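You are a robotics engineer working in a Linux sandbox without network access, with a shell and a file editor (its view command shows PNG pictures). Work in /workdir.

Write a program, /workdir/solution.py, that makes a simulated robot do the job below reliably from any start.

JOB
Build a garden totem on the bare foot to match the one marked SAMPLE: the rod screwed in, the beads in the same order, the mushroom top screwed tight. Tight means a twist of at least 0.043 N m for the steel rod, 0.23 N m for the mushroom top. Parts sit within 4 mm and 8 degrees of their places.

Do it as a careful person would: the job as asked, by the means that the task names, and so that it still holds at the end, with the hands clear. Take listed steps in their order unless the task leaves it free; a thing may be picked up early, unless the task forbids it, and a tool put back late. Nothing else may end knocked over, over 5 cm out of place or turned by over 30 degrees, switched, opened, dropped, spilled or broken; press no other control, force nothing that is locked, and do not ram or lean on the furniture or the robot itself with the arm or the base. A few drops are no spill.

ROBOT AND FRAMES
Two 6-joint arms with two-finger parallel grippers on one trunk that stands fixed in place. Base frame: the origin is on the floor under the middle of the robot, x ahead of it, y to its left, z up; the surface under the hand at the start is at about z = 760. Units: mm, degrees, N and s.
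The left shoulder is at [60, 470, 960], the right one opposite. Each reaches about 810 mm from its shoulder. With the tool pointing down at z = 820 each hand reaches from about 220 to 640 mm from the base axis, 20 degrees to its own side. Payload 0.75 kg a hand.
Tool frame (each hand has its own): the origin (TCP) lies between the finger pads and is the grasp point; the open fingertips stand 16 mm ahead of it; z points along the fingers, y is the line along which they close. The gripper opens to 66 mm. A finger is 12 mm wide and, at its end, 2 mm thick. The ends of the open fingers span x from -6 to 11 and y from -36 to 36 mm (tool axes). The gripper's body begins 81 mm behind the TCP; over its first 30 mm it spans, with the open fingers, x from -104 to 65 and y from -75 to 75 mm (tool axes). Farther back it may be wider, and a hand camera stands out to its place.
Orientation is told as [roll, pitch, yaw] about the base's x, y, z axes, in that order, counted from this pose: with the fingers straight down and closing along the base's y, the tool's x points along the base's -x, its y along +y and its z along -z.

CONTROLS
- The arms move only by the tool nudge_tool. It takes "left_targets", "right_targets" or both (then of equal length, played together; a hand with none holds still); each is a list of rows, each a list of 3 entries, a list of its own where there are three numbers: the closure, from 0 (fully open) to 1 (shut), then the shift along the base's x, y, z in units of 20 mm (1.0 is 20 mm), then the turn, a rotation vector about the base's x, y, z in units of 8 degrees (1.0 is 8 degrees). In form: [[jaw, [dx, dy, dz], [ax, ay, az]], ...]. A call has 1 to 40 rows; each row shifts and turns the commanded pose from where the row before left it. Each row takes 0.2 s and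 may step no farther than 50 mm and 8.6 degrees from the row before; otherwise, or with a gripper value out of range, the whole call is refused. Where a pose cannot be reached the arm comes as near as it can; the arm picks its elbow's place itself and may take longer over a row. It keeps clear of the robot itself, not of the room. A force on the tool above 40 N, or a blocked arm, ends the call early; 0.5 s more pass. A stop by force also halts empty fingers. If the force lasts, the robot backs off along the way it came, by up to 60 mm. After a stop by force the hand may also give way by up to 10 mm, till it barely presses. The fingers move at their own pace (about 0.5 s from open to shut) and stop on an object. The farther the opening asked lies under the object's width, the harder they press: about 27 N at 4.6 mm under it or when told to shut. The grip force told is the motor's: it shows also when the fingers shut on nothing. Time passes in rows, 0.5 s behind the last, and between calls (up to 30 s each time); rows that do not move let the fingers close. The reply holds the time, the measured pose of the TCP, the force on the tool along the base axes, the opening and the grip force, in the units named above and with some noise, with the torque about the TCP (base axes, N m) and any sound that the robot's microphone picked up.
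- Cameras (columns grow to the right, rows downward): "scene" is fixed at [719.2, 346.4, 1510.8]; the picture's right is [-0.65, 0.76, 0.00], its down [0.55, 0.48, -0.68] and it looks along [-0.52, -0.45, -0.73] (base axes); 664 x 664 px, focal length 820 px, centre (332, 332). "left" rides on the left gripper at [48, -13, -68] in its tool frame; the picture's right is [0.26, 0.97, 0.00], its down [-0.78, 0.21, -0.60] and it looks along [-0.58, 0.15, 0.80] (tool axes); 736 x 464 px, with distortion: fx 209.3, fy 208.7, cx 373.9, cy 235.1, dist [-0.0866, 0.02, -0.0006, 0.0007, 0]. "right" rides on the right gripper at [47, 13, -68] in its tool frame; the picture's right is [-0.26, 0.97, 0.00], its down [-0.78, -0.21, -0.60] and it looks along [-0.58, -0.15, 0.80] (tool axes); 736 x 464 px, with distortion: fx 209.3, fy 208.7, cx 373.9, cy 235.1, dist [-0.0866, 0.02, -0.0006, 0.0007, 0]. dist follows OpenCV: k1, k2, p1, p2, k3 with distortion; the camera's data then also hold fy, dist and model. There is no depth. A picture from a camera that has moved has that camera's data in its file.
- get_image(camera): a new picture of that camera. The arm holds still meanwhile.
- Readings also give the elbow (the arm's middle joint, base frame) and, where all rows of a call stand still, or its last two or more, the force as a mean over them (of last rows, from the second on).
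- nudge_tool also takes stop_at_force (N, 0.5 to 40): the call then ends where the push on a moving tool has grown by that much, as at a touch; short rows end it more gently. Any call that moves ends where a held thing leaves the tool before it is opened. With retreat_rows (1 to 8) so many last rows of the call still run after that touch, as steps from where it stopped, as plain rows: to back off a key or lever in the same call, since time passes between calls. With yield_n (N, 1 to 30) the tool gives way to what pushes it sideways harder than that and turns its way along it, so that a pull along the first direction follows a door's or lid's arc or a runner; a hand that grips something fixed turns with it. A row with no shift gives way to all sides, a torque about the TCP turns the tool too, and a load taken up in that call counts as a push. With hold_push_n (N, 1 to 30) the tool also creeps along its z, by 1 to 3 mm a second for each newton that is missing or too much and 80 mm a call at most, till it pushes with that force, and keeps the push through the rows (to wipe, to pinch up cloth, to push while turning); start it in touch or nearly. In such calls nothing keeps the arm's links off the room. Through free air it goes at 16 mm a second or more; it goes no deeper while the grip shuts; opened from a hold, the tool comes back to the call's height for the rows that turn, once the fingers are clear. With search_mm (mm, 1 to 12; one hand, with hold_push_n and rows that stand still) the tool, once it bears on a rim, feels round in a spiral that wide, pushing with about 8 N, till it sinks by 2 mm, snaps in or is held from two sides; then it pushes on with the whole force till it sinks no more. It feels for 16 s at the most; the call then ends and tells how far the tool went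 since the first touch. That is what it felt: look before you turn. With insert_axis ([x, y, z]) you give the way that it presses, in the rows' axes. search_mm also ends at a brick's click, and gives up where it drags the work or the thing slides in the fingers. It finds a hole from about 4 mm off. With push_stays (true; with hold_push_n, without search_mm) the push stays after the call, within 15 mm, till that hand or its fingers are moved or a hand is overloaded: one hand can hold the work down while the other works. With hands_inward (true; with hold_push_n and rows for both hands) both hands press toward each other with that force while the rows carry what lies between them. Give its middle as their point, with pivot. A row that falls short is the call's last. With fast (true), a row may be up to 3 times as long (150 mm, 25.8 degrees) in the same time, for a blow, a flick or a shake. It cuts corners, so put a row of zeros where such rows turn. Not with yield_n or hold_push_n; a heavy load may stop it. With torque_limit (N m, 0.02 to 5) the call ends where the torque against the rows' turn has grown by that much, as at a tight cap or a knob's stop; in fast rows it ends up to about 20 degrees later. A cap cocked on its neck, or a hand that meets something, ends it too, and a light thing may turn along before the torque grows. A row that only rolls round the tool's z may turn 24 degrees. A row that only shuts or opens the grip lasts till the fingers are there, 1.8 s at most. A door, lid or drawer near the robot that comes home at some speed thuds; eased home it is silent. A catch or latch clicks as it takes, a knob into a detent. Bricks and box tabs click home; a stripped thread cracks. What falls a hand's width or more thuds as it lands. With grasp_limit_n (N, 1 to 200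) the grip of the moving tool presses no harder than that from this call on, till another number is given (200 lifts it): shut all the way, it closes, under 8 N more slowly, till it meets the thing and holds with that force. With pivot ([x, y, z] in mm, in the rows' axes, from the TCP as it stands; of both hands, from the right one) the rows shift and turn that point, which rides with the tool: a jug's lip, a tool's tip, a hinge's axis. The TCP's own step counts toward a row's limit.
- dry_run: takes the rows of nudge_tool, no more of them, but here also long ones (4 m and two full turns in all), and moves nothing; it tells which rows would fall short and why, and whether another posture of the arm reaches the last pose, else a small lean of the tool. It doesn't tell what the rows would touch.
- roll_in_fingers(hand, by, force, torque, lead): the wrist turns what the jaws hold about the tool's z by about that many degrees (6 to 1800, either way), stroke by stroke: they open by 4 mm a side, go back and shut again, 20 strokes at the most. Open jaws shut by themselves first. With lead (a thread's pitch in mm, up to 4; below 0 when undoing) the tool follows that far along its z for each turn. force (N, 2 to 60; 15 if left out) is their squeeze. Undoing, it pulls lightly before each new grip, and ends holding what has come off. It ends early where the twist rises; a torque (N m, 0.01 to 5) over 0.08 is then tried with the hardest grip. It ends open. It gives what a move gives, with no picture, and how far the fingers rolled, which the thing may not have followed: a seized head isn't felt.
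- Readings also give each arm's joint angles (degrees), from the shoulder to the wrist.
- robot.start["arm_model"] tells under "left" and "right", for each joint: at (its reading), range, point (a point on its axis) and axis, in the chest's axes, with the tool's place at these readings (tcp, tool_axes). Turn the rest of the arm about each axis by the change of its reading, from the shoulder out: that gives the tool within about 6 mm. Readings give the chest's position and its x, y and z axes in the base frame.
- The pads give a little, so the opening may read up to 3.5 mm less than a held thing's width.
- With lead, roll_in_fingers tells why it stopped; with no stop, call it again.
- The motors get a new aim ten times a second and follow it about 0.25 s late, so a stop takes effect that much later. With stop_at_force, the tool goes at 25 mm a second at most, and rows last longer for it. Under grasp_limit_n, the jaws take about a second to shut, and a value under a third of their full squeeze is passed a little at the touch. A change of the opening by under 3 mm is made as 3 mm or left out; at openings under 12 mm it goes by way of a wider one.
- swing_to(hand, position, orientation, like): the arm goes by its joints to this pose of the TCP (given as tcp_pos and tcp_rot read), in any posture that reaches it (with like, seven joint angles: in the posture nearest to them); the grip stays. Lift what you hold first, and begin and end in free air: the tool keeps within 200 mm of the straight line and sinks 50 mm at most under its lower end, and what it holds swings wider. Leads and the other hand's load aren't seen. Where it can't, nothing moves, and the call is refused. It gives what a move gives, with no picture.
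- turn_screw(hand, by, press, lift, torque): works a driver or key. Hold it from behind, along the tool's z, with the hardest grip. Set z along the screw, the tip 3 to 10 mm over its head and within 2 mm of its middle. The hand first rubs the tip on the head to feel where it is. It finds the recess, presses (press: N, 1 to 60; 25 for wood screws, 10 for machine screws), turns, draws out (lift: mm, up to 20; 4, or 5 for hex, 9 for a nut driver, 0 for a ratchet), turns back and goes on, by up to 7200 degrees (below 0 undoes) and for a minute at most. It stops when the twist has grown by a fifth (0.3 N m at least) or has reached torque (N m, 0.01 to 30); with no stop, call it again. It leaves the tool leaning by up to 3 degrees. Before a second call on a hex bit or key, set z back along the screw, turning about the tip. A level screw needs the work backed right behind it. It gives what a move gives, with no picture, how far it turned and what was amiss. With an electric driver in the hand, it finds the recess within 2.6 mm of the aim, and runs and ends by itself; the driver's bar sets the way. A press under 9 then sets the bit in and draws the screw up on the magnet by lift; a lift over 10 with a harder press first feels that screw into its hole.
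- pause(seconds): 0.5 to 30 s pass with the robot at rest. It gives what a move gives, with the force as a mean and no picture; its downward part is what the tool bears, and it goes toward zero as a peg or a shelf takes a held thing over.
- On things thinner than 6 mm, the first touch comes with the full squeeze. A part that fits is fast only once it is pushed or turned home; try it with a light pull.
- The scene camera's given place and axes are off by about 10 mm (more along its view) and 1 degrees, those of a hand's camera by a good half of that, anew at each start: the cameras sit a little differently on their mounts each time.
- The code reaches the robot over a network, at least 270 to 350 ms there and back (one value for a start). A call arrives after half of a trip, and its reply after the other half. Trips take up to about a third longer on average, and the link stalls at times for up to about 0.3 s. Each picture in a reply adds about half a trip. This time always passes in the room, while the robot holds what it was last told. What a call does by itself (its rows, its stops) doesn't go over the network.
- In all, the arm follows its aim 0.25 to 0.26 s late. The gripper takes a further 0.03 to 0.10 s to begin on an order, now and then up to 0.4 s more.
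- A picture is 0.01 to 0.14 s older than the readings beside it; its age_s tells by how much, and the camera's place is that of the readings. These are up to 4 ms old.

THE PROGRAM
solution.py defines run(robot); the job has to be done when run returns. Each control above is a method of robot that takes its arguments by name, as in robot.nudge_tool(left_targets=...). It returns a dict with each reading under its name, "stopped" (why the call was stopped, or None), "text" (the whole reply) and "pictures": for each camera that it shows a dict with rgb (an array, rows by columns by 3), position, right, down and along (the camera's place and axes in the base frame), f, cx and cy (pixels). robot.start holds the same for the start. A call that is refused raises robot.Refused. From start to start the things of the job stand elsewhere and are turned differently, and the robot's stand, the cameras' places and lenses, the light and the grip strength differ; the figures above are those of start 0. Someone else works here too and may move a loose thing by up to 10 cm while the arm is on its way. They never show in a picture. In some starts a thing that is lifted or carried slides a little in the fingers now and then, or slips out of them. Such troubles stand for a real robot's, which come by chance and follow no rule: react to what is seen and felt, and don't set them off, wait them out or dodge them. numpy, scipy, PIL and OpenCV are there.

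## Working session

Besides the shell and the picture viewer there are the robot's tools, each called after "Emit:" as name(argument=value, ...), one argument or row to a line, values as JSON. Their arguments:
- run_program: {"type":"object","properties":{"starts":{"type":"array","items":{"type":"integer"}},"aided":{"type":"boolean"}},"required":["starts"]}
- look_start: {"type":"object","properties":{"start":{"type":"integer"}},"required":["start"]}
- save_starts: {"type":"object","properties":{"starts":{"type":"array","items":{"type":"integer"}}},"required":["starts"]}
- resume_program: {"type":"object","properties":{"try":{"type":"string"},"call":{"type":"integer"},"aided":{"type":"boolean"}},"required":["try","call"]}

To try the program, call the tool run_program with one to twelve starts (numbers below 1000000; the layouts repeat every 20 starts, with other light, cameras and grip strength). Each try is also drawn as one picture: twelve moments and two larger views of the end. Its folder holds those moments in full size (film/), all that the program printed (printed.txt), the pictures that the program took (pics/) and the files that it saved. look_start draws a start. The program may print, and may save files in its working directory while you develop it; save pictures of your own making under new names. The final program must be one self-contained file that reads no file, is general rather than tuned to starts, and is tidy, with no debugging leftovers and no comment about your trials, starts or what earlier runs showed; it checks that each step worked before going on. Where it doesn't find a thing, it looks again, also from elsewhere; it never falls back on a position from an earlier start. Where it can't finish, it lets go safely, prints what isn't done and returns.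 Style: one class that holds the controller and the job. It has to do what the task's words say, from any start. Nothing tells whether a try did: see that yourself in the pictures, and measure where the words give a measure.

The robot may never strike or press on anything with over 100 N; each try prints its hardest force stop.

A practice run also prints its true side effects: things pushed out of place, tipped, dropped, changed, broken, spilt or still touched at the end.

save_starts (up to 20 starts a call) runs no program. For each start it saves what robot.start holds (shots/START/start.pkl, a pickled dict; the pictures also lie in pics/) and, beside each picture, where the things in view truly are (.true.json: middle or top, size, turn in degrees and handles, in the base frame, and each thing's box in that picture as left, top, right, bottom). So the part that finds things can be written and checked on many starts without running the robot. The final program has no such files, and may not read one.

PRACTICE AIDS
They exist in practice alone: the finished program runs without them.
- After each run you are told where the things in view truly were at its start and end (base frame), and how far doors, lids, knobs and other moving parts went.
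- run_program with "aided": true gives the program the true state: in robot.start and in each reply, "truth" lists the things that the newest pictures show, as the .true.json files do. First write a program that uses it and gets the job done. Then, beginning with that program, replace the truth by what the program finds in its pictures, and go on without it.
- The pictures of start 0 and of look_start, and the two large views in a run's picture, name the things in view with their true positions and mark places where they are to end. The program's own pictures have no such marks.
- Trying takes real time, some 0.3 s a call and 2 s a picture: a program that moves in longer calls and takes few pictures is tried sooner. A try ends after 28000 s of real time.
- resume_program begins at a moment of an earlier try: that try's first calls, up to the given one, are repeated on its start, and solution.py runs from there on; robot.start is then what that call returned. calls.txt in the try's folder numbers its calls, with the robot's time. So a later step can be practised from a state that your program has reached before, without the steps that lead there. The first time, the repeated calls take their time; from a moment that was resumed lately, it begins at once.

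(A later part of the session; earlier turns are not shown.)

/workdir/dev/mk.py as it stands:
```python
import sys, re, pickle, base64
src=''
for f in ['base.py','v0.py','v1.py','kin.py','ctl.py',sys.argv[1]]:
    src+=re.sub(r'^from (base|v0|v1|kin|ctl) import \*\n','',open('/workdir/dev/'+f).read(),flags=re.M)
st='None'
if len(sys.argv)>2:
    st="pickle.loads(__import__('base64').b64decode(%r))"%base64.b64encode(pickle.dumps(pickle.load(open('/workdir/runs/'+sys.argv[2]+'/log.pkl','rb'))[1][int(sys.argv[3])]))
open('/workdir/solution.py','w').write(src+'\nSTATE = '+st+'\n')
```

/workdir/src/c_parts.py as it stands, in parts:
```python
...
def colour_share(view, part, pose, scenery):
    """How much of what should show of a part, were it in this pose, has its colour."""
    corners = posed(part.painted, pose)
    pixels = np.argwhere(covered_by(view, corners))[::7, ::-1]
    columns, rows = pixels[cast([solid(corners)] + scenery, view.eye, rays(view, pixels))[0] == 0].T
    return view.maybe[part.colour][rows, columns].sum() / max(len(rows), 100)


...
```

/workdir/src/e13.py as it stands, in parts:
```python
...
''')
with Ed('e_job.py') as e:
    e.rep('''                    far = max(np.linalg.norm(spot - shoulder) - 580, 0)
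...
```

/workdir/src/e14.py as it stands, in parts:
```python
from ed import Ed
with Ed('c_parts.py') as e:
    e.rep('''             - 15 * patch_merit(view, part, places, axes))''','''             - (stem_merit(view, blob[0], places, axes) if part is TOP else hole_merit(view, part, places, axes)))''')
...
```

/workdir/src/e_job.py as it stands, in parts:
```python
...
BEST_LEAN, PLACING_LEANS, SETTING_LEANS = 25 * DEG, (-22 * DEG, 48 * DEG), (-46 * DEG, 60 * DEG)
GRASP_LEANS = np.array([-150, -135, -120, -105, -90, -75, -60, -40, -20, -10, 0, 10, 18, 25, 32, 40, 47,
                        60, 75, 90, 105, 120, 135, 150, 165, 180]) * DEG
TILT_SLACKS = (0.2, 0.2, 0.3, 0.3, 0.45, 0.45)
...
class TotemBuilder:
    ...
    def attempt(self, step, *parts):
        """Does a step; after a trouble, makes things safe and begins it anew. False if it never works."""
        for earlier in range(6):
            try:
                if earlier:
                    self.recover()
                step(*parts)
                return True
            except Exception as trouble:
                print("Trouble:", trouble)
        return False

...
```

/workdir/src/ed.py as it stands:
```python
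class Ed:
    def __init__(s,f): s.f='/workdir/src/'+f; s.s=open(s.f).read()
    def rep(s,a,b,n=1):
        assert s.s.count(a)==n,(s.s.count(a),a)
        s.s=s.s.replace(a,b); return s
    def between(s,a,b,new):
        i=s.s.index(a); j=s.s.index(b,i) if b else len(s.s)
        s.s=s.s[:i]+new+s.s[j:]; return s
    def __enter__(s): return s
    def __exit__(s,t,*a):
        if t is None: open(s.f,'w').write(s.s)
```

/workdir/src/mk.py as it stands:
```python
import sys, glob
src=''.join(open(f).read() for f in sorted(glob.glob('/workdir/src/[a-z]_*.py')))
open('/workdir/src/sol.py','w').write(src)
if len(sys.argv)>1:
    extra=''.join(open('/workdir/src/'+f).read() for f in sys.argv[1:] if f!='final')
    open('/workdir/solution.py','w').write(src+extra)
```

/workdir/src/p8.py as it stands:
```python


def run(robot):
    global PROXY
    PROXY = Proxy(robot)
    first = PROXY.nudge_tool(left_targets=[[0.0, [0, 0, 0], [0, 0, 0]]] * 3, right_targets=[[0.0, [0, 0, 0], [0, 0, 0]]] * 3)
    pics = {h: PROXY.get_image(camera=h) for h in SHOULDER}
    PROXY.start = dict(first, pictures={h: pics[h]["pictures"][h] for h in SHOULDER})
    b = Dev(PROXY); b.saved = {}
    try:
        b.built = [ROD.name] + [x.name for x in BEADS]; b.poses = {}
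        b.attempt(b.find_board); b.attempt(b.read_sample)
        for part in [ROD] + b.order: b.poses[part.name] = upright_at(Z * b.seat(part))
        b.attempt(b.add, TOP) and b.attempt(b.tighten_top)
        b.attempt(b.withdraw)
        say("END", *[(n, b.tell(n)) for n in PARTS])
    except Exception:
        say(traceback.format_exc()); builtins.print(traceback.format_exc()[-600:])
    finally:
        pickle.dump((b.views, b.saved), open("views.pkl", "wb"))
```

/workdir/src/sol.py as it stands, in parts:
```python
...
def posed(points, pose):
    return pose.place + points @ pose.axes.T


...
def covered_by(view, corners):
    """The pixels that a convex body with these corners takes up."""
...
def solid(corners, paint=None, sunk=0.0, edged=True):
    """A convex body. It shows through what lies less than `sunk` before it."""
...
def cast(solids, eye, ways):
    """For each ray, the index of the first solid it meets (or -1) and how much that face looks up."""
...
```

```bash
cd /workdir/src; cat > e15.py <<'E'
from ed import Ed
with Ed('c_parts.py') as e:
    e.rep('''    pixels = np.argwhere(covered_by(view, corners))[::7, ::-1]
    columns, rows = pixels[cast([solid(corners)] + scenery, view.eye''','''    unpainted = [solid(posed(body.corners, pose)) for body in part.solids if body.paint]
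    pixels = np.argwhere(covered_by(view, corners))[::7, ::-1]
    columns, rows = pixels[cast([solid(corners)] + unpainted + scenery, view.eye''')
E
python3 e15.py; python3 mk.py dev.py p8.py
```

```text
(no output)
```

Emit:
resume_program(
  try="037_start1000",
  call=570,
  aided=true,
)

```text
start 1000: the program ran to its end; ended at 1406 s after 162 calls; force stops 0; side effects: none; picture: runs/042_start1000/film.png
truly, at the start (base frame, mm): blue bead middle [305.0, -56.0, 785.0], turned 60.0 degrees; yellow bead middle [306.0, -153.0, 778.0], turned -118.0 degrees; green bead middle [484.0, -146.0, 788.0], turned -23.0 degrees; pink bead middle [303.0, 231.0, 768.0], turned 177.0 degrees; purple bead middle [450.0, 66.0, 783.0], turned -89.0 degrees; steel rod middle [415.0, -135.0, 842.0], turned -90.0 degrees; mushroom top middle [369.0, 152.0, 790.0], turned -52.0 degrees; bare totem foot middle [425.0, -50.0, 785.0], turned -90.0 degrees; totem board middle [395.0, -50.0, 780.0], turned -90.0 degrees; sample totem middle [457.0, -235.0, 866.0], turned -90.0 degrees; phone middle [659.0, 183.0, 765.0], turned -126.0 degrees
truly, at the end (base frame, mm): blue bead middle [424.0, -50.0, 815.0], turned 49.0 degrees; yellow bead middle [425.0, -51.0, 838.0], turned -99.0 degrees; green bead middle [424.0, -51.0, 863.0], turned 82.0 degrees; pink bead middle [425.0, -50.0, 889.0], turned -152.0 degrees; purple bead middle [424.0, -50.0, 909.0], turned -98.0 degrees; mushroom top middle [425.0, -50.0, 942.0], turned 74.0 degrees; sample totem middle [457.0, -235.0, 866.0], turned -90.0 degrees
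```

```bash
cd /workdir/runs/042_start1000; grep -v "stroke h" log.txt | head -60 | cut -c1-230
```

```text
   3  1046 == STEP find_board
   9  1054   lock_on left view [array([420. , -52. , 770. ,   0.3]), array([420. , -52. , 770. ,   1.8]), array([420. , -52. , 770. ,  -2.9]), array([420. , -52. , 770. ,  -1.3]), array([ 428., -260.,  770.,    0.]), array([ 428. 
   9  1054   lock_on right view [array([434.5, -41.7, 769.9,   0.1])] -> True 
   9  1054 == STEP read_sample
  12  1067   look right q0.43 at [ -67.5 -255.1  212.3] dq [-0.  -0.   0.   2.9 -2.4  2.7] foot [0.1 0. ] cpu 0.3 | mu [-0.  -1.   0.7] t176/173 q0.71
  12  1067   view_spot [  32. -185.   95.] 230 0.70 0 -> view 
  12  1067 == STEP add mushroom top
  12  1067   grasp mushroom top left pose pose([  9.  171.   19.7] z[-0.07, 0.01, -1.0] q0.71) true [  9. 172.  19.] t173 y-174 q [-57.6  53.4  66.4  39.2  80.2  62.1] lean 135 lack 0.0 ease 0.8
  16  1079   look left q0.44 at [  3.7 163.8  87.3] dq [ 0.1  0.   0.   0.4  0.4 -0.2] foot [ 0.2 -0. ] cpu 0.4 | mu [ 0.2 -0.3 -0.3] t171/173 q0.69
  18  1082   look left q0.40 at [  8.  165.1  49.8] dq [ 0.1  0.   0.1  0.6  0.3 -0.3] foot [ 0.4 -0.1] cpu 0.3 | mu [ 0.1 -0.6  0.3] t170/173 q0.62
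  20  1084   look left q0.39 at [  5.8 167.4  25.8] dq [ 0.1 -0.   0.1  0.6  0.4 -0.4] foot [-0.   0.1] cpu 0.3 | mu [ 0.2 -0.6  0.4] t170/173 q0.59
  20  1084   approach mushroom top 0.20 -> pose([  5.7 166.7  25.2] z[0.37, 0.53, -0.77]) | true [  9. 172.  19.] t173 y-174
  22  1089   pick_up mushroom top -> left | true [ 13. 169.  58.] t173 y-174
  24  1097   look left q0.43 at [-116.5   -0.2   58.6] dq [ 0.1 -0.  -0.1  0.8 -0.1  0.3] foot [0.  0.2] cpu 0.2 | 
  24  1097      held mushroom top est [-109.8   -0.8   54.1] t76 true [-109.   -1.   55.] t80 y-106 foot [ 0.  0. 15.] t0 y-91 w 48.6
  27  1102      sink -1.9/2 -1.0/5
  29  1106   let_go left 100.82 -> None 
  29  1106   set_down left -> None 
  31  1110   look left q0.52 at [-121.6   43.8  216.6] dq [ 0.1  0.  -0.   1.1 -0.3  0.3] foot [0.3 0.1] cpu 0.3 | mu [-0.   0.2  1.2] t171/171 q0.60
  31  1110   view_spot [-109.7    1.7    0. ] 300 0.09 -> view 
  31  1110   grasp mushroom top right pose pose([-70.    4.2  20.2] z[-0.03, -0.14, -0.99] q0.60) true [-70.   4.  19.] t171 y-24 q [  69.4   37.8  109.2 -106.5   41.1  -51.1] lean 119 lack 0.0 ease 0.3
  36  1132   look right q0.50 at [-72.9   0.8 162.3] dq [-0.2  0.2 -0.2  2.9 -1.9  2.5] foot [0.3 0.1] cpu 0.3 | mu [ 0.4 -0.   1. ] t168/171 q0.67
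  38  1135   look right q0.54 at [-79.3   8.4  88.3] dq [-0.1  0.2 -0.4  2.9 -1.7  2.4] foot [0.1 0.1] cpu 0.3 | mu [-0.1  0.   0.8] t167/171 q0.58
  40  1138   look right q0.49 at [-78.1   6.4  48.5] dq [-0.1  0.2 -0.4  3.  -1.7  2.3] foot [0.  0.3] cpu 0.3 | mu [-0.2  0.4  0.3] t168/171 q0.50
  42  1140   look right q0.49 at [-77.    1.1  22.2] dq [-0.1  0.2 -0.4  3.1 -1.7  2.2] foot [-0.2  0.3] cpu 0.3 | 
  43  1142   approach mushroom top 0.20 -> pose([-76.6   2.2  23.4] z[0.79, 0.26, -0.56]) | true [-70.   4.  19.] t171 y-24
  45  1146   pick_up mushroom top -> right | true [-72.  10.  55.] t171 y-24
  48  1156   look right q0.37 at [-114.7  -24.    59.4] dq [-0.1  0.2 -0.3  2.6 -1.8  2.5] foot [-0.3  0. ] cpu 0.1 | 
  48  1156      held mushroom top est [-109.   -27.8   55.7] t60 true [-108.  -28.   57.] t63 y34 foot [ 0.  0. 15.] t0 y-91 w 48.6
  51  1161      sink -1.4/2 -1.4/2
  53  1164   let_go right 98.61 -> None 
  53  1164   set_down right -> None 
  55  1170   look right q0.52 at [-132.1  -77.7  230.6] dq [-0.   0.2 -0.4  3.  -1.9  2.4] foot [0.2 0.2] cpu 0.3 | mu [-0.  -0.3 -0.3] t54/52 q0.75
  55  1170   view_spot [-109.9  -29.3    0. ] 300 0.09 -> view 
  55  1170   grasp mushroom top right pose pose([-118.   -33.3   21.7] z[0.47, -0.67, 0.58] q0.75) true [-118.  -33.   22.] t52 y28 q [ 45.2  31.7 104.5  43.3  44.   50.1] lean 24 lack 0.0 ease 0.7
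  58  1178   look right q0.43 at [-123.2  -48.1   87.2] dq [-0.1  0.2 -0.4  3.1 -2.2  2.3] foot [0. 0.] cpu 0.3 | mu [ 0.6  0.1 -1.6] t51/52 q0.76
  60  1180   look right q0.37 at [-118.8  -40.    48.7] dq [-0.1  0.2 -0.4  3.  -2.4  2.3] foot [0.  0.1] cpu 0.3 | mu [ 0.3 -0.1 -1.2] t52/52 q0.61
  63  1184   look right q0.29 at [-116.3  -36.5   24.6] dq [-0.1  0.2 -0.3  3.  -2.3  2.3] foot [0.2 0. ] cpu 0.6 | mu [ 0.  -0.1 -0.9] t52/52 q0.62
  63  1184   approach mushroom top 0.20 -> pose([-116.1  -36.3   25.3] z[-0.18, 0.45, -0.87]) | true [-118.  -33.   22.] t52 y28
  65  1189   pick_up mushroom top -> right | true [-124.  -40.   60.] t52 y28
  67  1194   look right q0.46 at [ -2.1  -0.6 208.5] dq [-0.1  0.2 -0.3  3.1 -2.2  2.1] foot [-0.2  0. ] cpu 0.1 | 
  67  1194      held mushroom top est [ -1.7  -0.1 203.2] t0 true [  0.   0. 205.] t0 y112 foot [ 0.  0. 15.] t0 y-91 w 48.4
  69  1196   look right q0.47 at [ -1.6  -0.4 192.9] dq [-0.1  0.2 -0.3  3.1 -2.2  2.1] foot [-0.2  0. ] cpu 0.1 | 
  69  1196      held mushroom top est [ -0.8   0.4 187.5] t0 true [  0.   1. 189.] t1 y112 foot [ 0.  0. 15.] t0 y-91 w 48.4
  81  1212      sink 0.9/2 -0.7/2 -1.3/0 -0.3/-3 -2.5/0 -0.5/-1 1.4/6
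  82  1212   look right q0.47 at [ -1.1  -0.3 180.5] dq [-0.1  0.1 -0.3  3.1 -2.3  2.1] foot [-0.3  0.1] cpu 0.1 | 
  82  1212      held mushroom top est [ -0.3   0.6 175.2] t0 true [  1.   1. 177.] t0 y112 foot [ 0.  0. 15.] t0 y-91 w 48.4
  82  1212   touch got 8.3 end [ -0.3   0.6 155.7] true [  1.   1. 177.] t0 y112 foot [ 0.  0. 15.] t0 y-91
  84  1215   let_go right 231.00 -> None 
  85  1215   look right q0.50 at [ -0.7  -0.8 230. ] dq [-0.1  0.1 -0.3  3.1 -2.3  2.1] foot [-0.2  0.1] cpu 0.1 | 
  85  1215   height_on_totem view mushroom top -> 3.93 | true [  0.   0. 176.] t0 y112
  85  1215 == STEP tighten_top
  87  1219   look right q0.54 at [-29.1 -46.8 214.8] dq [-0.1  0.2 -0.3  3.2 -2.3  2.1] foot [-0.1  0.1] cpu 0.1 | 
  87  1219   view_spot [  0.   0. 144.] 150 0.70 0 -> view 
  87  1219   height_on_totem view mushroom top -> 5.31 | true [  0.   0. 176.] t0 y112
  87  1219   spare_thread mushroom top -> 5.00 | true [  0.   0. 176.] t0 y112
  90  1225   look right q0.45 at [ -1.9  -2.2 241.7] dq [-0.   0.1 -0.3  3.  -2.2  2.4] foot [-0.3  0.1] cpu 0.1 | 
  93  1231   look right q0.53 at [  0.1  -1.  183.4] dq [-0.1  0.  -0.4  3.2 -2.   2.3] foot [-0.1  0.1] cpu 0.1 | 
  95  1235   look right q0.56 at [ -1.1   0.3 182.3] dq [-0.1  0.1 -0.4  3.1 -2.   2.3] foot [-0.2  0.1] cpu 0.1 | 
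  96  1239   begin_strokes plan(right 112) mushroom top 174.70 -> None | true [  0.   0. 176.] t0 y112
```

```bash
cd /workdir/src; cat > e16.py <<'E'
from ed import Ed
with Ed('e_job.py') as e:
    e.rep('''[-150, -135, -120, -105, -90, -75, -60, -40, -20, -10, 0, 10, 18, 25, 32, 40, 47,
                        60, 75, 90, 105, 120, 135, 150, 165, 180]''','''[-150, -135, -120, -105, -90, -75, -60, -40, -20, -10, 0, 10, 18, 25, 32, 40, 47,
                        60, 75, 90, 105, 120, 127, 135, 150, 165, 180]''')
    e.rep("for earlier in range(6):","for earlier in range(8):")
E
python3 e16.py; cd /workdir/runs; for d in 0[123]*; do [ -f $d/log.txt ] && awk -v d=$d '/== STEP/{s=$0; sub(/.*STEP /,"",s)} /PRINT.*left the tool/{print d, s}' $d/log.txt; done; ls -d 0[123]* | wc -l; cat 037*/printed.txt | sort | uniq -c
```

```text
018_start2 tighten_rod
018_start2 tighten_rod
020_start16 add yellow bead
029_start74 add yellow bead
029_start74 add mushroom top
032_start4 add steel rod
032_start4 add steel rod
033_start201 add mushroom top
033_start206 add pink bead
035_start216 add mushroom top
035_start235 add yellow bead
036_start220 add yellow bead
036_start220 add purple bead
156
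      1 Not done: setting the top on the rod, screwing the top tight
      1 Not done: threading the green bead, threading the pink bead, threading the purple bead, setting the top on the rod, screwing the top tight
      1 Trouble: stopped in row 10 (left hand): the held thing left the tool; the commanded pose is now the measured one
      1 Trouble: stopped in row 4 (left hand): the held thing left the tool; the commanded pose is now the measured one
      1 Trouble: stopped in row 5 (left hand): the held thing left the tool; the commanded pose is now the measured one
      1 Trouble: stopped in row 6 (left hand): the held thing left the tool; the commanded pose is now the measured one
      1 Trouble: stopped in row 6 (right hand): the held thing left the tool; the commanded pose is now the measured one
      5 Trouble: the left arm doesn't get where it should
      1 Trouble: the mushroom top doesn't go in
      4 Trouble: the mushroom top doesn't keep still
     11 Trouble: the right arm doesn't get where it should
```

```bash
cd /workdir/runs; grep -n -B7 -A8 "PRINT.*left the tool" 032_start4/log.txt | cut -c1-220 | head -60; for d in 020_start16 029_start74 033_start201 033_start206 035_start216 035_start235 036_start220; do grep -B3 -A3 "PRINT.*left the tool" $d/log.txt | cut -c1-170; echo; done | head -70; grep -c "hold changed" 03[3-6]*/log.txt | grep -v ":0"
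```

```text
53-  73   152   look right q0.52 at [ 67.2 -80.7  85.3] dq [-0.   0.   0.  -0.7  1.3 -1.4] foot [-0.4  0. ] cpu 0.4 | ye [-0.6  1.8 -0.5] t0/0 q0.34; pi [-0.6  1.2 -0.6] t0/0 q0.64; mu [-0.7  0.4 -0.5] t0/0 q0.42
54-  75   154   look right q0.42 at [ 79.7 -72.6  47.1] dq [-0.   0.   0.  -0.6  1.3 -1.5] foot [-0.4 -0.1] cpu 0.3 | 
55-  77   157   look right q0.33 at [ 85.9 -69.2  22.4] dq [-0.   0.   0.1 -0.6  1.3 -1.5] foot [-0.4 -0.2] cpu 0.4 | 
56-  77   157   approach steel rod -> pose([ 84.8 -69.3  22.4] z[0.38, -0.03, -0.93]) | true [ 73. -51.  15.] t107 y-130
57-  79   160      sink 1.8/-4 1.5/-3
58-  81   164    # ['stopped in row 5 (right hand): the held thing left the tool; the commanded pose is now the measured one']
59-  81   164   pick_up steel rod RAISED stopped in row 5 (right hand): the held thing left the tool; the commanded pose is now the measured one
60:  81   164 PRINT Trouble: stopped in row 5 (right hand): the held thing left the tool; the commanded pose is now the measured one
61-  84   168   recover -> None 
62-  86   172   look right q0.51 at [-22.1 -41.6 197.3] dq [-0.  -0.   0.1 -0.6  1.3 -1.4] foot [0.  0.1] cpu 0.5 | ye [ 0.7  0.4 -0.5] t0/0 q0.59; pi [ 1.3 -0.5 -0.6] t0/0 q0.65; mu [ 0.1 -0.1 -0.7] t0/0 q0.77
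63-  86   172   view_spot [ 0.  0. 92.] 190 0.44 -> view 
64-  86   172   height_on_totem view steel rod -> None | true [ 71. -51.  15.] t107 y-130
65-  88   175   look right q0.54 at [  -7.6 -154.5  257.4] dq [-0.  -0.   0.  -0.6  1.4 -1.3] foot [-0.1  0.1] cpu 0.5 | pi [ 1.2 -0.6 -0.6] t0/0 q0.65; pu [ 0.2 -0.3 -0.1] t0/0 q0.74; mu [ 0.2 -0.4 -0.5] t0/0 q0.79
66-  88   175   view_spot [ 74.7 -75.2   0. ] 300 0.09 -> view 
67-  91   184   look left q0.60 at [-81.4 162.2 218. ] dq [ 0.2  0.1  0.1 -1.  -0.4  0.7] foot [0.2 0. ] cpu 0.6 | ye [ 0.1 -0.6 -0.5] t0/0 q0.65; gr [ 1.   0.1 -0.7] t13/14 q0.65; pi [ 1.  -0.8 -0.4] t0/0 q0.61; pu [ 0.
68-  91   184   view_spot [-60. 130.   0.] 300 0.09 -> view 
--
82- 109   235   look right q0.57 at [ 65.3 -79.1  82.2] dq [-0.1  0.   0.  -0.5  1.4 -1.5] foot [-0.3  0.2] cpu 0.3 | 
83- 111   237   look right q0.39 at [ 76.3 -76.6  43.2] dq [-0.1  0.1 -0.  -0.6  1.4 -1.4] foot [-0.3  0.3] cpu 0.3 | 
84- 113   240   look right q0.31 at [ 83.3 -70.7  21.8] dq [-0.1  0.1 -0.  -0.5  1.4 -1.5] foot [ 0.  -0.2] cpu 0.4 | 
85- 113   240   approach steel rod -> pose([ 83.  -71.7  21.5] z[0.48, -0.22, -0.85]) | true [ 71. -51.  15.] t107 y-130
86- 115   243      sink -0.3/-4 0.8/3
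87- 117   247    # ['stopped in row 9 (right hand): the held thing left the tool; the commanded pose is now the measured one']
88- 117   247   pick_up steel rod RAISED stopped in row 9 (right hand): the held thing left the tool; the commanded pose is now the measured one
89: 117   247 PRINT Trouble: stopped in row 9 (right hand): the held thing left the tool; the commanded pose is now the measured one
90- 120   252   recover -> None 
91- 122   256   look right q0.53 at [-23.  -39.4 195.1] dq [-0.1  0.   0.  -0.6  1.3 -1.5] foot [0.  0.1] cpu 0.5 | ye [ 0.8  0.4 -0.4] t0/0 q0.55; pi [ 1.  -1.  -0.6] t0/0 q0.64; mu [ 0.1  0.1 -0.9] t0/0 q0.75
92- 122   256   view_spot [ 0.  0. 92.] 190 0.44 -> view 
93- 122   256   height_on_totem view steel rod -> None | true [166. -12.  -6.] t90 y13
94- 124   260   look right q0.60 at [ -20.1 -167.4  256.1] dq [-0.1  0.  -0.  -0.6  1.4 -1.4] foot [ 0.1 -0. ] cpu 0.5 | gr [ 0.8 -0.3  0.1] t11/14 q0.50; pi [ 1.6 -0.6 -0.6] t0/0 q0.66; pu [ 0.3 -0.3 -0.1] t0/0 q0.77; m
95- 124   260   view_spot [ 64.5 -88.5   0. ] 300 0.09 -> view 
96- 127   269   look left q0.62 at [-79.3 163.1 216.3] dq [ 0.2  0.   0.1 -1.  -0.3  0.8] foot [ 0.2 -0.1] cpu 0.6 | ye [ 0.  -0.5 -0.5] t0/0 q0.65; gr [ 0.9 -0.2 -0.7] t13/14 q0.64; pi [ 0.9 -0.8 -0.5] t0/0 q0.59; pu [ 
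97- 127   269   view_spot [-60. 130.   0.] 300 0.09 -> view 
 267   562   approach yellow bead -> pose([ 61.5 -79.7  20.7] z[0.64, 0.03, -0.76]) | true [ 66. -82.   8.] t0 y-83
 269   568    # ['stopped in row 6 (right hand): the held thing left the tool; the commanded pose is now the measured one']
 269   568   pick_up yellow bead RAISED stopped in row 6 (right hand): the held thing left the tool; the commanded pose is now the measured one
 269   568 PRINT Trouble: stopped in row 6 (right hand): the held thing left the tool; the commanded pose is now the measured one
 272   572   recover -> None 
 274   576   look right q0.51 at [-29.3 -49.8 172. ] dq [ 0.3 -0.2  0.3 -1.4  0.   2.9] foot [-0.5  0. ] cpu 0.3 | ye [ 0.1  0.8 -0.2] t0/0 q0.69
 274   576   view_spot [ 0.   0.  67.5] 190 0.44 -> view 

 218   437   approach yellow bead -> pose([-152.2  262.6   10.8] z[-0.07, 0.41, -0.91]) | true [-152.  268.   -2.] t0 y-120
 220   442    # ['stopped in row 5 (left hand): the held thing left the tool; the commanded pose is now the measured one']
 220   442   pick_up yellow bead RAISED stopped in row 5 (left hand): the held thing left the tool; the commanded pose is now the measured one
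 220   442 PRINT Trouble: stopped in row 5 (left hand): the held thing left the tool; the commanded pose is now the measured one
 223   446   recover -> None 
 225   452   look left q0.51 at [-24.5  45.6 179.6] dq [ 0.   0.4 -0.4  2.8  1.8  6.4] foot [0. 0.] cpu 0.3 | gr [-0.  -0.2  0. ] t0/0 q0.64; pu [-0.2  0.6 -0. ] t0/0 q0.
 225   452   view_spot [ 0.   0.  67.5] 190 0.44 -> view 
--
 362   674   approach mushroom top -> pose([  4.5 151.4  25. ] z[0.36, -0.21, -0.91]) | true [  5. 150.  20.] t0 y168
 364   679    # ['stopped in row 5 (left hand): the held thing left the tool; the commanded pose is now the measured one']
 364   679   pick_up mushroom top RAISED stopped in row 5 (left hand): the held thing left the tool; the commanded pose is now the measured one
 364   679 PRINT Trouble: stopped in row 5 (left hand): the held thing left the tool; the commanded pose is now the measured one
 367   683   recover -> None 
 369   687   look left q0.55 at [-26.4  42.  289.4] dq [ 0.2  0.4 -0.1  2.4  1.5  6.6] foot [0.2 0.2] cpu 0.1 | 
 369   687   view_spot [  0.    0.  171.5] 190 0.44 -> view 

 480   828   approach mushroom top -> pose([-92.9   1.8  25.8] z[0.23, -0.22, -0.95]) | true [-92.   1.  20.] t0 y-101
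 482   834    # ['stopped in row 6 (left hand): the held thing left the tool; the commanded pose is now the measured one']
 482   834   pick_up mushroom top RAISED stopped in row 6 (left hand): the held thing left the tool; the commanded pose is now the measured one
 482   834 PRINT Trouble: stopped in row 6 (left hand): the held thing left the tool; the commanded pose is now the measured one
 485   838   recover -> None 
 487   840   look left q0.59 at [-25.8  42.9 278.4] dq [-0.6 -0.1  0.2  0.7 -0.8 -6.8] foot [-0.1 -0. ] cpu 0.1 | 
 487   840   view_spot [  0.    0.  171.5] 190 0.44 -> view 

 323   602   approach pink bead -> pose([-102.5    2.4   19.8] z[0.12, 0.12, -0.99]) | true [-102.    2.    8.] t0 y-116
 325   607   pick_up pink bead -> right | true [-102.    3.   47.] t0 y-116
 326   610    # ['heard: thud', 'stopped in row 5 (right hand): the held thing left the tool; the commanded pose is now the measured one']
 326   610 PRINT Trouble: stopped in row 5 (right hand): the held thing left the tool; the commanded pose is now the measured one
 329   614   recover -> None 
 331   617   look right q0.49 at [-29.2 -38.2 223.3] dq [ 0.7 -0.1 -0.  -2.1 -1.4  5. ] foot [-0.   0.2] cpu 0.3 | pu [ 0.3 -1.  -0.1] t0/0 q0.70; mu [ 0.   0.2 -0.6] t0/
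 331   617   view_spot [  0.    0.  118.5] 190 0.44 -> view 

 453   841   approach mushroom top 0.20 -> pose([ 16.8 152.2  24.9] z[0.36, -0.21, -0.91]) | true [ 18. 151.  20.] t0 y13
 455   846    # ['stopped in row 6 (left hand): the held thing left the tool; the commanded pose is now the measured one']
 455   846   pick_up mushroom top RAISED stopped in row 6 (left hand): the held thing left the tool; the commanded pose is now the measured one
 455   846 PRINT Trouble: stopped in row 6 (left hand): the held thing left the tool; the commanded pose is now the measured one
 458   850   recover -> None 
 460   853   look left q0.55 at [-24.1  41.6 283.4] dq [-0.4  0.  -0.   4.  -1.   4.3] foot [ 0.4 -0.4] cpu 0.1 | 
 460   853   view_spot [  0.    0.  171.5] 190 0.44 -> view 

 198   354   approach yellow bead 0.20 -> pose([ -7.4 101.7  20.5] z[0.18, -0.25, -0.95]) | true [ -7. 100.   8.] t0 y135
 200   359   pick_up yellow bead -> left | true [-7. 99. 47.] t0 y134
 201   361    # ['stopped in row 5 (left hand): the held thing left the tool; the commanded pose is now the measured one']
 201   361 PRINT Trouble: stopped in row 5 (left hand): the held thing left the tool; the commanded pose is now the measured one
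 204   365   recover -> None 
 206   368   look left q0.49 at [-18.4  43.  163.7] dq [ 0.3 -0.2  0.2 -1.8  0.2  0. ] foot [ 0.3 -0.1] cpu 0.4 | gr [ 0.4 -0.2 -0.1] t0/0 q0.46; pu [ 0.   0.2 -0.1] t0/0
 206   368   view_spot [ 0.   0.  67.5] 190 0.44 -> view 

 218   422   approach yellow bead 0.20 -> pose([-120.6 -101.    21. ] z[0.18, -0.5, -0.85]) | true [-119. -103.    8.] t0 y-118
 220   428    # ['stopped in row 6 (left hand): the held thing left the tool; the commanded pose is now the measured one']
 220   428   pick_up yellow bead RAISED stopped in row 6 (left hand): the held thing left the tool; the commanded pose is now the measured one
 220   428 PRINT Trouble: stopped in row 6 (left hand): the held thing left the tool; the commanded pose is now the measured one
 223   432   recover -> None 
 225   436   look left q0.54 at [-10.9  48.1 176.7] dq [-0.2 -0.  -0.2  1.  -0.1  0. ] foot [0.1 0.1] cpu 0.3 | ye [-0.2  0.3 -0.3] t0/0 q0.68; gr [-0.4  0.9  2.1] t54/0 
 225   436   view_spot [ 0.   0.  67.5] 190 0.44 -> view 
--
 319   598   approach purple bead 0.20 -> pose([ 24.3 117.9  20.9] z[0.3, -0.3, -0.91]) | true [ 25. 116.  13.] t0 y-89
 321   602   pick_up purple bead -> left | true [ 25. 117.  54.] t1 y-90
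 322   604    # ['stopped in row 5 (left hand): the held thing left the tool; the commanded pose is now the measured one']
 322   604 PRINT Trouble: stopped in row 5 (left hand): the held thing left the tool; the commanded pose is now the measured one
 325   608   recover -> None 
 327   611   look left q0.58 at [-14.5  46.1 250.9] dq [-0.2 -0.2  0.3  0.9 -0.6  0.6] foot [0.1 0.1] cpu 0.1 | 
033_start210/log.txt:1
034_start215/log.txt:1
034_start224/log.txt:1
035_start216/log.txt:1
035_start231/log.txt:1
035_start236/log.txt:2
036_start225/log.txt:1
036_start236/log.txt:1
036_start253/log.txt:1
```

```bash
cd /workdir/src; python3 mk.py dev.py; awk 'length>120' sol.py
```

```text
(no output)
```

Emit:
run_program(
  starts=[1000,1001,1003,1008,318,311,312,313,314,315,317,319],
  aided=true,
)

```text
start 1000: the program ran to its end; ended at 772 s after 377 calls; force stops 0; side effects: none; picture: runs/043_start1000/film.png
truly, at the start (base frame, mm): blue bead middle [305.0, -56.0, 785.0], turned 60.0 degrees; yellow bead middle [306.0, -153.0, 778.0], turned -118.0 degrees; green bead middle [484.0, -146.0, 788.0], turned -23.0 degrees; pink bead middle [303.0, 231.0, 768.0], turned 177.0 degrees; purple bead middle [450.0, 66.0, 783.0], turned -89.0 degrees; steel rod middle [415.0, -135.0, 842.0], turned -90.0 degrees; mushroom top middle [369.0, 152.0, 790.0], turned -52.0 degrees; bare totem foot middle [425.0, -50.0, 785.0], turned -90.0 degrees; totem board middle [395.0, -50.0, 780.0], turned -90.0 degrees; sample totem middle [457.0, -235.0, 866.0], turned -90.0 degrees; phone middle [659.0, 183.0, 765.0], turned -126.0 degrees
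truly, at the end (base frame, mm): blue bead middle [305.0, -56.0, 785.0], turned 60.0 degrees; yellow bead middle [306.0, -153.0, 778.0], turned -118.0 degrees; green bead middle [484.0, -146.0, 788.0], turned -23.0 degrees; pink bead middle [303.0, 231.0, 768.0], turned 177.0 degrees; purple bead middle [450.0, 66.0, 783.0], turned -89.0 degrees; steel rod middle [486.0, 15.0, 785.0], turned -57.0 degrees; mushroom top middle [369.0, 152.0, 790.0], turned -52.0 degrees; sample totem middle [457.0, -235.0, 866.0], turned -90.0 degrees
137 Trouble: the steel rod doesn't show on the totem
170 Trouble: the steel rod isn't found
204 Trouble: the steel rod isn't found
238 Trouble: the steel rod isn't found
272 Trouble: the steel rod isn't found
306 Trouble: the steel rod isn't found
340 Trouble: the steel rod isn't found
374 Trouble: the steel rod isn't found
374 Not done: standing the rod in the foot, screwing the rod tight, threading the blue bead, threading the yellow bead, threading the green bead, threading the pink bead, threading the purple bead, setting the top on the rod, screwing the top tight

start 1001: the program ran to its end; ended at 981 s after 490 calls; force stops 0; side effects: none; picture: runs/043_start1001/film.png
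truly, at the start (base frame, mm): blue bead middle [348.0, 12.0, 785.0], turned 70.0 degrees; yellow bead middle [464.0, 265.0, 778.0], turned 45.0 degrees; green bead middle [318.0, -141.0, 780.0], turned 175.0 degrees; pink bead middle [526.0, 380.0, 768.0], turned -165.0 degrees; purple bead middle [312.0, 212.0, 777.0], turned 86.0 degrees; steel rod middle [465.0, 15.0, 842.0], turned -90.0 degrees; mushroom top middle [383.0, 100.0, 790.0], turned -101.0 degrees; bare totem foot middle [475.0, 100.0, 785.0], turned -90.0 degrees; totem board middle [445.0, 100.0, 780.0], turned -90.0 degrees; sample totem middle [507.0, -85.0, 866.0], turned -90.0 degrees; phone middle [709.0, 333.0, 765.0], turned -126.0 degrees
truly, at the end (base frame, mm): blue bead middle [475.0, 99.0, 815.0], turned 130.0 degrees; yellow bead middle [475.0, 99.0, 838.0], turned 5.0 degrees; green bead middle [474.0, 98.0, 863.0], turned -70.0 degrees; pink bead middle [473.0, 99.0, 889.0], turned -148.0 degrees; purple bead middle [473.0, 99.0, 909.0], turned 32.0 degrees; mushroom top middle [474.0, 99.0, 942.0], turned -171.0 degrees
199 Trouble: stopped in row 6 (left hand): the held thing left the tool; the commanded pose is now the measured one
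265 Trouble: the green bead doesn't keep still
297 Trouble: the green bead doesn't keep still

start 1003: the program ran to its end; ended at 693 s after 385 calls; force stops 0; side effects: none; picture: runs/043_start1003/film.png
truly, at the start (base frame, mm): blue bead middle [265.0, -36.0, 780.0], turned 18.0 degrees; yellow bead middle [497.0, 324.0, 768.0], turned -156.0 degrees; green bead middle [460.0, -55.0, 788.0], turned 160.0 degrees; pink bead middle [349.0, 273.0, 778.0], turned -24.0 degrees; purple bead middle [380.0, 132.0, 783.0], turned -90.0 degrees; steel rod middle [415.0, -35.0, 842.0], turned -90.0 degrees; mushroom top middle [379.0, 194.0, 790.0], turned -93.0 degrees; sample totem middle [457.0, -135.0, 866.0], turned -90.0 degrees; bare totem foot middle [425.0, 50.0, 785.0], turned -90.0 degrees; totem board middle [395.0, 50.0, 780.0], turned -90.0 degrees; painted plate middle [699.0, -18.0, 771.0], turned -90.0 degrees
truly, at the end (base frame, mm): blue bead middle [425.0, 49.0, 815.0], turned 129.0 degrees; yellow bead middle [424.0, 49.0, 838.0], turned -124.0 degrees; green bead middle [425.0, 50.0, 863.0], turned 147.0 degrees; pink bead middle [424.0, 50.0, 889.0], turned -34.0 degrees; purple bead middle [425.0, 50.0, 909.0], turned -53.0 degrees; mushroom top middle [425.0, 49.0, 942.0], turned -179.0 degrees

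start 1008: the program ran to its end; ended at 979 s after 561 calls; force stops 0; side effects: none; picture: runs/043_start1008/film.png
truly, at the start (base frame, mm): blue bead middle [314.0, 73.0, 785.0], turned -24.0 degrees; yellow bead middle [424.0, 65.0, 778.0], turned 66.0 degrees; green bead middle [296.0, -96.0, 788.0], turned 5.0 degrees; pink bead middle [408.0, 145.0, 778.0], turned 88.0 degrees; purple bead middle [486.0, 134.0, 783.0], turned 172.0 degrees; steel rod middle [415.0, -135.0, 842.0], turned -90.0 degrees; mushroom top middle [293.0, -7.0, 790.0], turned -123.0 degrees; sample totem middle [457.0, -235.0, 866.0], turned -90.0 degrees; bare totem foot middle [425.0, -50.0, 785.0], turned -90.0 degrees; totem board middle [395.0, -50.0, 780.0], turned -90.0 degrees; painted plate middle [699.0, -118.0, 771.0], turned -90.0 degrees; phone middle [659.0, 183.0, 765.0], turned -126.0 degrees
truly, at the end (base frame, mm): blue bead middle [424.0, -49.0, 815.0], turned -34.0 degrees; yellow bead middle [424.0, -49.0, 838.0], turned 62.0 degrees; green bead middle [424.0, -48.0, 863.0], turned -5.0 degrees; pink bead middle [424.0, -48.0, 889.0], turned 85.0 degrees; purple bead middle [424.0, -50.0, 909.0], turned 157.0 degrees; mushroom top middle [425.0, -49.0, 942.0], turned -163.0 degrees; sample totem middle [457.0, -235.0, 866.0], turned -90.0 degrees

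start 318: the program ran to its end; ended at 816 s after 460 calls; force stops 0; side effects: none; picture: runs/043_start318/film.png
truly, at the start (base frame, mm): blue bead middle [295.0, -80.0, 785.0], turned 80.0 degrees; yellow bead middle [365.0, 55.0, 778.0], turned 179.0 degrees; green bead middle [474.0, -141.0, 788.0], turned 85.0 degrees; pink bead middle [349.0, 211.0, 768.0], turned -41.0 degrees; purple bead middle [264.0, 96.0, 773.0], turned 149.0 degrees; steel rod middle [415.0, -135.0, 842.0], turned -90.0 degrees; mushroom top middle [566.0, 131.0, 781.0], turned -69.0 degrees; sample totem middle [457.0, -235.0, 866.0], turned -90.0 degrees; bare totem foot middle [425.0, -50.0, 785.0], turned -90.0 degrees; totem board middle [395.0, -50.0, 780.0], turned -90.0 degrees; phone middle [659.0, 183.0, 765.0], turned -126.0 degrees
truly, at the end (base frame, mm): blue bead middle [425.0, -50.0, 815.0], turned 70.0 degrees; yellow bead middle [425.0, -50.0, 838.0], turned 169.0 degrees; green bead middle [425.0, -50.0, 863.0], turned 180.0 degrees; pink bead middle [425.0, -50.0, 889.0], turned 176.0 degrees; purple bead middle [425.0, -50.0, 909.0], turned -83.0 degrees; steel rod middle [425.0, -50.0, 862.0], turned -100.0 degrees; mushroom top middle [425.0, -50.0, 942.0], turned 168.0 degrees; sample totem middle [457.0, -235.0, 866.0], turned -90.0 degrees
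truly, parts that move: phone side button slides from 0 (shut) to 1 (open) mm: -0 at the start, -0 to -0 on the way, -0 at the end

start 311: the program ran to its end; ended at 976 s after 475 calls; force stops 0; side effects: none; picture: runs/043_start311/film.png
truly, at the start (base frame, mm): blue bead middle [376.0, -123.0, 783.0], turned 149.0 degrees; yellow bead middle [515.0, 275.0, 768.0], turned 118.0 degrees; green bead middle [408.0, -205.0, 788.0], turned -90.0 degrees; pink bead middle [436.0, 148.0, 778.0], turned 105.0 degrees; purple bead middle [439.0, 23.0, 783.0], turned 107.0 degrees; steel rod middle [515.0, -85.0, 842.0], turned -90.0 degrees; mushroom top middle [540.0, 128.0, 790.0], turned -49.0 degrees; sample totem middle [557.0, -185.0, 866.0], turned -90.0 degrees; totem board middle [495.0, 0.0, 780.0], turned -90.0 degrees; bare totem foot middle [525.0, 0.0, 785.0], turned -90.0 degrees
truly, at the end (base frame, mm): blue bead middle [526.0, 1.0, 815.0], turned -153.0 degrees; yellow bead middle [526.0, -1.0, 838.0], turned -17.0 degrees; green bead middle [527.0, 0.0, 863.0], turned -173.0 degrees; pink bead middle [526.0, 1.0, 889.0], turned 176.0 degrees; purple bead middle [526.0, 0.0, 909.0], turned 69.0 degrees; mushroom top middle [526.0, 0.0, 942.0], turned -148.0 degrees

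start 312: the program ran to its end; ended at 672 s after 382 calls; force stops 0; side effects: none; picture: runs/043_start312/film.png
truly, at the start (base frame, mm): blue bead middle [323.0, 215.0, 782.0], turned 130.0 degrees; yellow bead middle [344.0, 96.0, 778.0], turned 158.0 degrees; green bead middle [351.0, -105.0, 788.0], turned -94.0 degrees; pink bead middle [558.0, 347.0, 774.0], turned -3.0 degrees; purple bead middle [430.0, -81.0, 783.0], turned -153.0 degrees; steel rod middle [465.0, 15.0, 842.0], turned -90.0 degrees; mushroom top middle [518.0, 209.0, 790.0], turned 74.0 degrees; sample totem middle [507.0, -85.0, 866.0], turned -90.0 degrees; totem board middle [445.0, 100.0, 780.0], turned -90.0 degrees; bare totem foot middle [475.0, 100.0, 785.0], turned -90.0 degrees
truly, at the end (base frame, mm): blue bead middle [476.0, 99.0, 815.0], turned -89.0 degrees; yellow bead middle [475.0, 99.0, 838.0], turned 175.0 degrees; green bead middle [476.0, 100.0, 863.0], turned -68.0 degrees; pink bead middle [476.0, 100.0, 889.0], turned -96.0 degrees; purple bead middle [476.0, 100.0, 909.0], turned -138.0 degrees; mushroom top middle [475.0, 100.0, 942.0], turned -34.0 degrees

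start 313: the program ran to its end; ended at 1140 s after 567 calls; force stops 0; side effects: none; picture: runs/043_start313/film.png
truly, at the start (base frame, mm): blue bead middle [520.0, -38.0, 785.0], turned 10.0 degrees; yellow bead middle [451.0, 124.0, 768.0], turned 1.0 degrees; green bead middle [511.0, -130.0, 788.0], turned 46.0 degrees; pink bead middle [417.0, -93.0, 776.0], turned 41.0 degrees; purple bead middle [584.0, -288.0, 773.0], turned 37.0 degrees; steel rod middle [672.0, -156.0, 842.0], turned -45.0 degrees; mushroom top middle [346.0, 50.0, 780.0], turned -104.0 degrees; bare totem foot middle [619.0, -88.0, 785.0], turned -45.0 degrees; totem board middle [598.0, -110.0, 780.0], turned -45.0 degrees
truly, at the end (base frame, mm): blue bead middle [619.0, -88.0, 815.0], turned -29.0 degrees; yellow bead middle [620.0, -87.0, 838.0], turned -100.0 degrees; green bead middle [619.0, -88.0, 863.0], turned 112.0 degrees; pink bead middle [619.0, -87.0, 889.0], turned 177.0 degrees; purple bead middle [619.0, -87.0, 909.0], turned 24.0 degrees; steel rod middle [620.0, -88.0, 862.0], turned -36.0 degrees; mushroom top middle [620.0, -88.0, 942.0], turned -166.0 degrees
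250 Trouble: stopped in row 5 (right hand): the held thing left the tool; the commanded pose is now the measured one

start 314: the program ran to its end; ended at 872 s after 444 calls; force stops 0; side effects: none; picture: runs/043_start314/film.png
truly, at the start (base frame, mm): blue bead middle [372.0, -32.0, 781.0], turned 61.0 degrees; yellow bead middle [373.0, 318.0, 768.0], turned -120.0 degrees; green bead middle [463.0, -209.0, 778.0], turned 92.0 degrees; pink bead middle [437.0, 138.0, 778.0], turned -8.0 degrees; purple bead middle [404.0, -162.0, 783.0], turned 52.0 degrees; steel rod middle [515.0, -35.0, 842.0], turned -90.0 degrees; mushroom top middle [530.0, 200.0, 790.0], turned 168.0 degrees; totem board middle [495.0, 50.0, 780.0], turned -90.0 degrees; bare totem foot middle [525.0, 50.0, 785.0], turned -90.0 degrees; sample totem middle [557.0, -135.0, 866.0], turned -90.0 degrees
truly, at the end (base frame, mm): blue bead middle [525.0, 51.0, 815.0], turned 167.0 degrees; yellow bead middle [526.0, 52.0, 838.0], turned 97.0 degrees; green bead middle [526.0, 51.0, 863.0], turned 10.0 degrees; pink bead middle [526.0, 51.0, 889.0], turned 20.0 degrees; purple bead middle [526.0, 51.0, 909.0], turned 68.0 degrees; mushroom top middle [526.0, 51.0, 942.0], turned 77.0 degrees

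start 315: the program ran to its end; ended at 683 s after 390 calls; force stops 0; side effects: none; picture: runs/043_start315/film.png
truly, at the start (base frame, mm): blue bead middle [270.0, -115.0, 781.0], turned 17.0 degrees; yellow bead middle [418.0, 150.0, 778.0], turned 135.0 degrees; green bead middle [477.0, -33.0, 788.0], turned -153.0 degrees; pink bead middle [465.0, 260.0, 778.0], turned 30.0 degrees; purple bead middle [498.0, 128.0, 783.0], turned 85.0 degrees; steel rod middle [415.0, -35.0, 842.0], turned -90.0 degrees; mushroom top middle [309.0, 10.0, 790.0], turned -51.0 degrees; sample totem middle [457.0, -135.0, 866.0], turned -90.0 degrees; bare totem foot middle [425.0, 50.0, 785.0], turned -90.0 degrees; totem board middle [395.0, 50.0, 780.0], turned -90.0 degrees; phone middle [659.0, 283.0, 765.0], turned -126.0 degrees
truly, at the end (base frame, mm): blue bead middle [425.0, 50.0, 815.0], turned 78.0 degrees; yellow bead middle [426.0, 49.0, 838.0], turned 142.0 degrees; green bead middle [426.0, 49.0, 863.0], turned 180.0 degrees; pink bead middle [426.0, 50.0, 889.0], turned 12.0 degrees; purple bead middle [426.0, 49.0, 909.0], turned 132.0 degrees; mushroom top middle [425.0, 50.0, 942.0], turned -119.0 degrees

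start 317: the program ran to its end; ended at 885 s after 448 calls; force stops 0; side effects: none; picture: runs/043_start317/film.png
truly, at the start (base frame, mm): blue bead middle [380.0, -9.0, 785.0], turned -143.0 degrees; yellow bead middle [562.0, 151.0, 776.0], turned -70.0 degrees; green bead middle [370.0, -108.0, 788.0], turned -104.0 degrees; pink bead middle [340.0, 303.0, 773.0], turned 85.0 degrees; purple bead middle [366.0, 98.0, 783.0], turned 127.0 degrees; steel rod middle [465.0, -35.0, 842.0], turned -90.0 degrees; mushroom top middle [436.0, 251.0, 790.0], turned -152.0 degrees; sample totem middle [507.0, -135.0, 866.0], turned -90.0 degrees; bare totem foot middle [475.0, 50.0, 785.0], turned -90.0 degrees; totem board middle [445.0, 50.0, 780.0], turned -90.0 degrees
truly, at the end (base frame, mm): blue bead middle [476.0, 51.0, 815.0], turned -160.0 degrees; yellow bead middle [476.0, 51.0, 838.0], turned -84.0 degrees; green bead middle [475.0, 51.0, 863.0], turned -88.0 degrees; pink bead middle [477.0, 50.0, 889.0], turned -23.0 degrees; purple bead middle [477.0, 51.0, 909.0], turned 134.0 degrees; mushroom top middle [476.0, 50.0, 942.0], turned 141.0 degrees

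start 319: the program ran to its end; ended at 1212 s after 613 calls; force stops 0; side effects: none; picture: runs/043_start319/film.png
truly, at the start (base frame, mm): blue bead middle [614.0, -295.0, 782.0], turned -63.0 degrees; yellow bead middle [544.0, -25.0, 778.0], turned -71.0 degrees; green bead middle [528.0, -163.0, 788.0], turned -105.0 degrees; pink bead middle [333.0, 26.0, 768.0], turned -122.0 degrees; purple bead middle [443.0, -141.0, 773.0], turned -92.0 degrees; steel rod middle [672.0, -156.0, 842.0], turned -45.0 degrees; mushroom top middle [480.0, 77.0, 790.0], turned 172.0 degrees; totem board middle [598.0, -110.0, 780.0], turned -45.0 degrees; bare totem foot middle [619.0, -88.0, 785.0], turned -45.0 degrees; phone middle [619.0, 242.0, 765.0], turned -81.0 degrees; sample totem middle [772.0, -197.0, 866.0], turned -45.0 degrees
truly, at the end (base frame, mm): blue bead middle [620.0, -87.0, 815.0], turned -97.0 degrees; yellow bead middle [621.0, -86.0, 838.0], turned -67.0 degrees; green bead middle [620.0, -87.0, 863.0], turned -175.0 degrees; pink bead middle [620.0, -87.0, 889.0], turned 143.0 degrees; purple bead middle [620.0, -87.0, 909.0], turned -113.0 degrees; steel rod middle [621.0, -87.0, 862.0], turned -37.0 degrees; mushroom top middle [621.0, -87.0, 942.0], turned 78.0 degrees
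264 Trouble: stopped in row 5 (right hand): the held thing left the tool; the commanded pose is now the measured one
```

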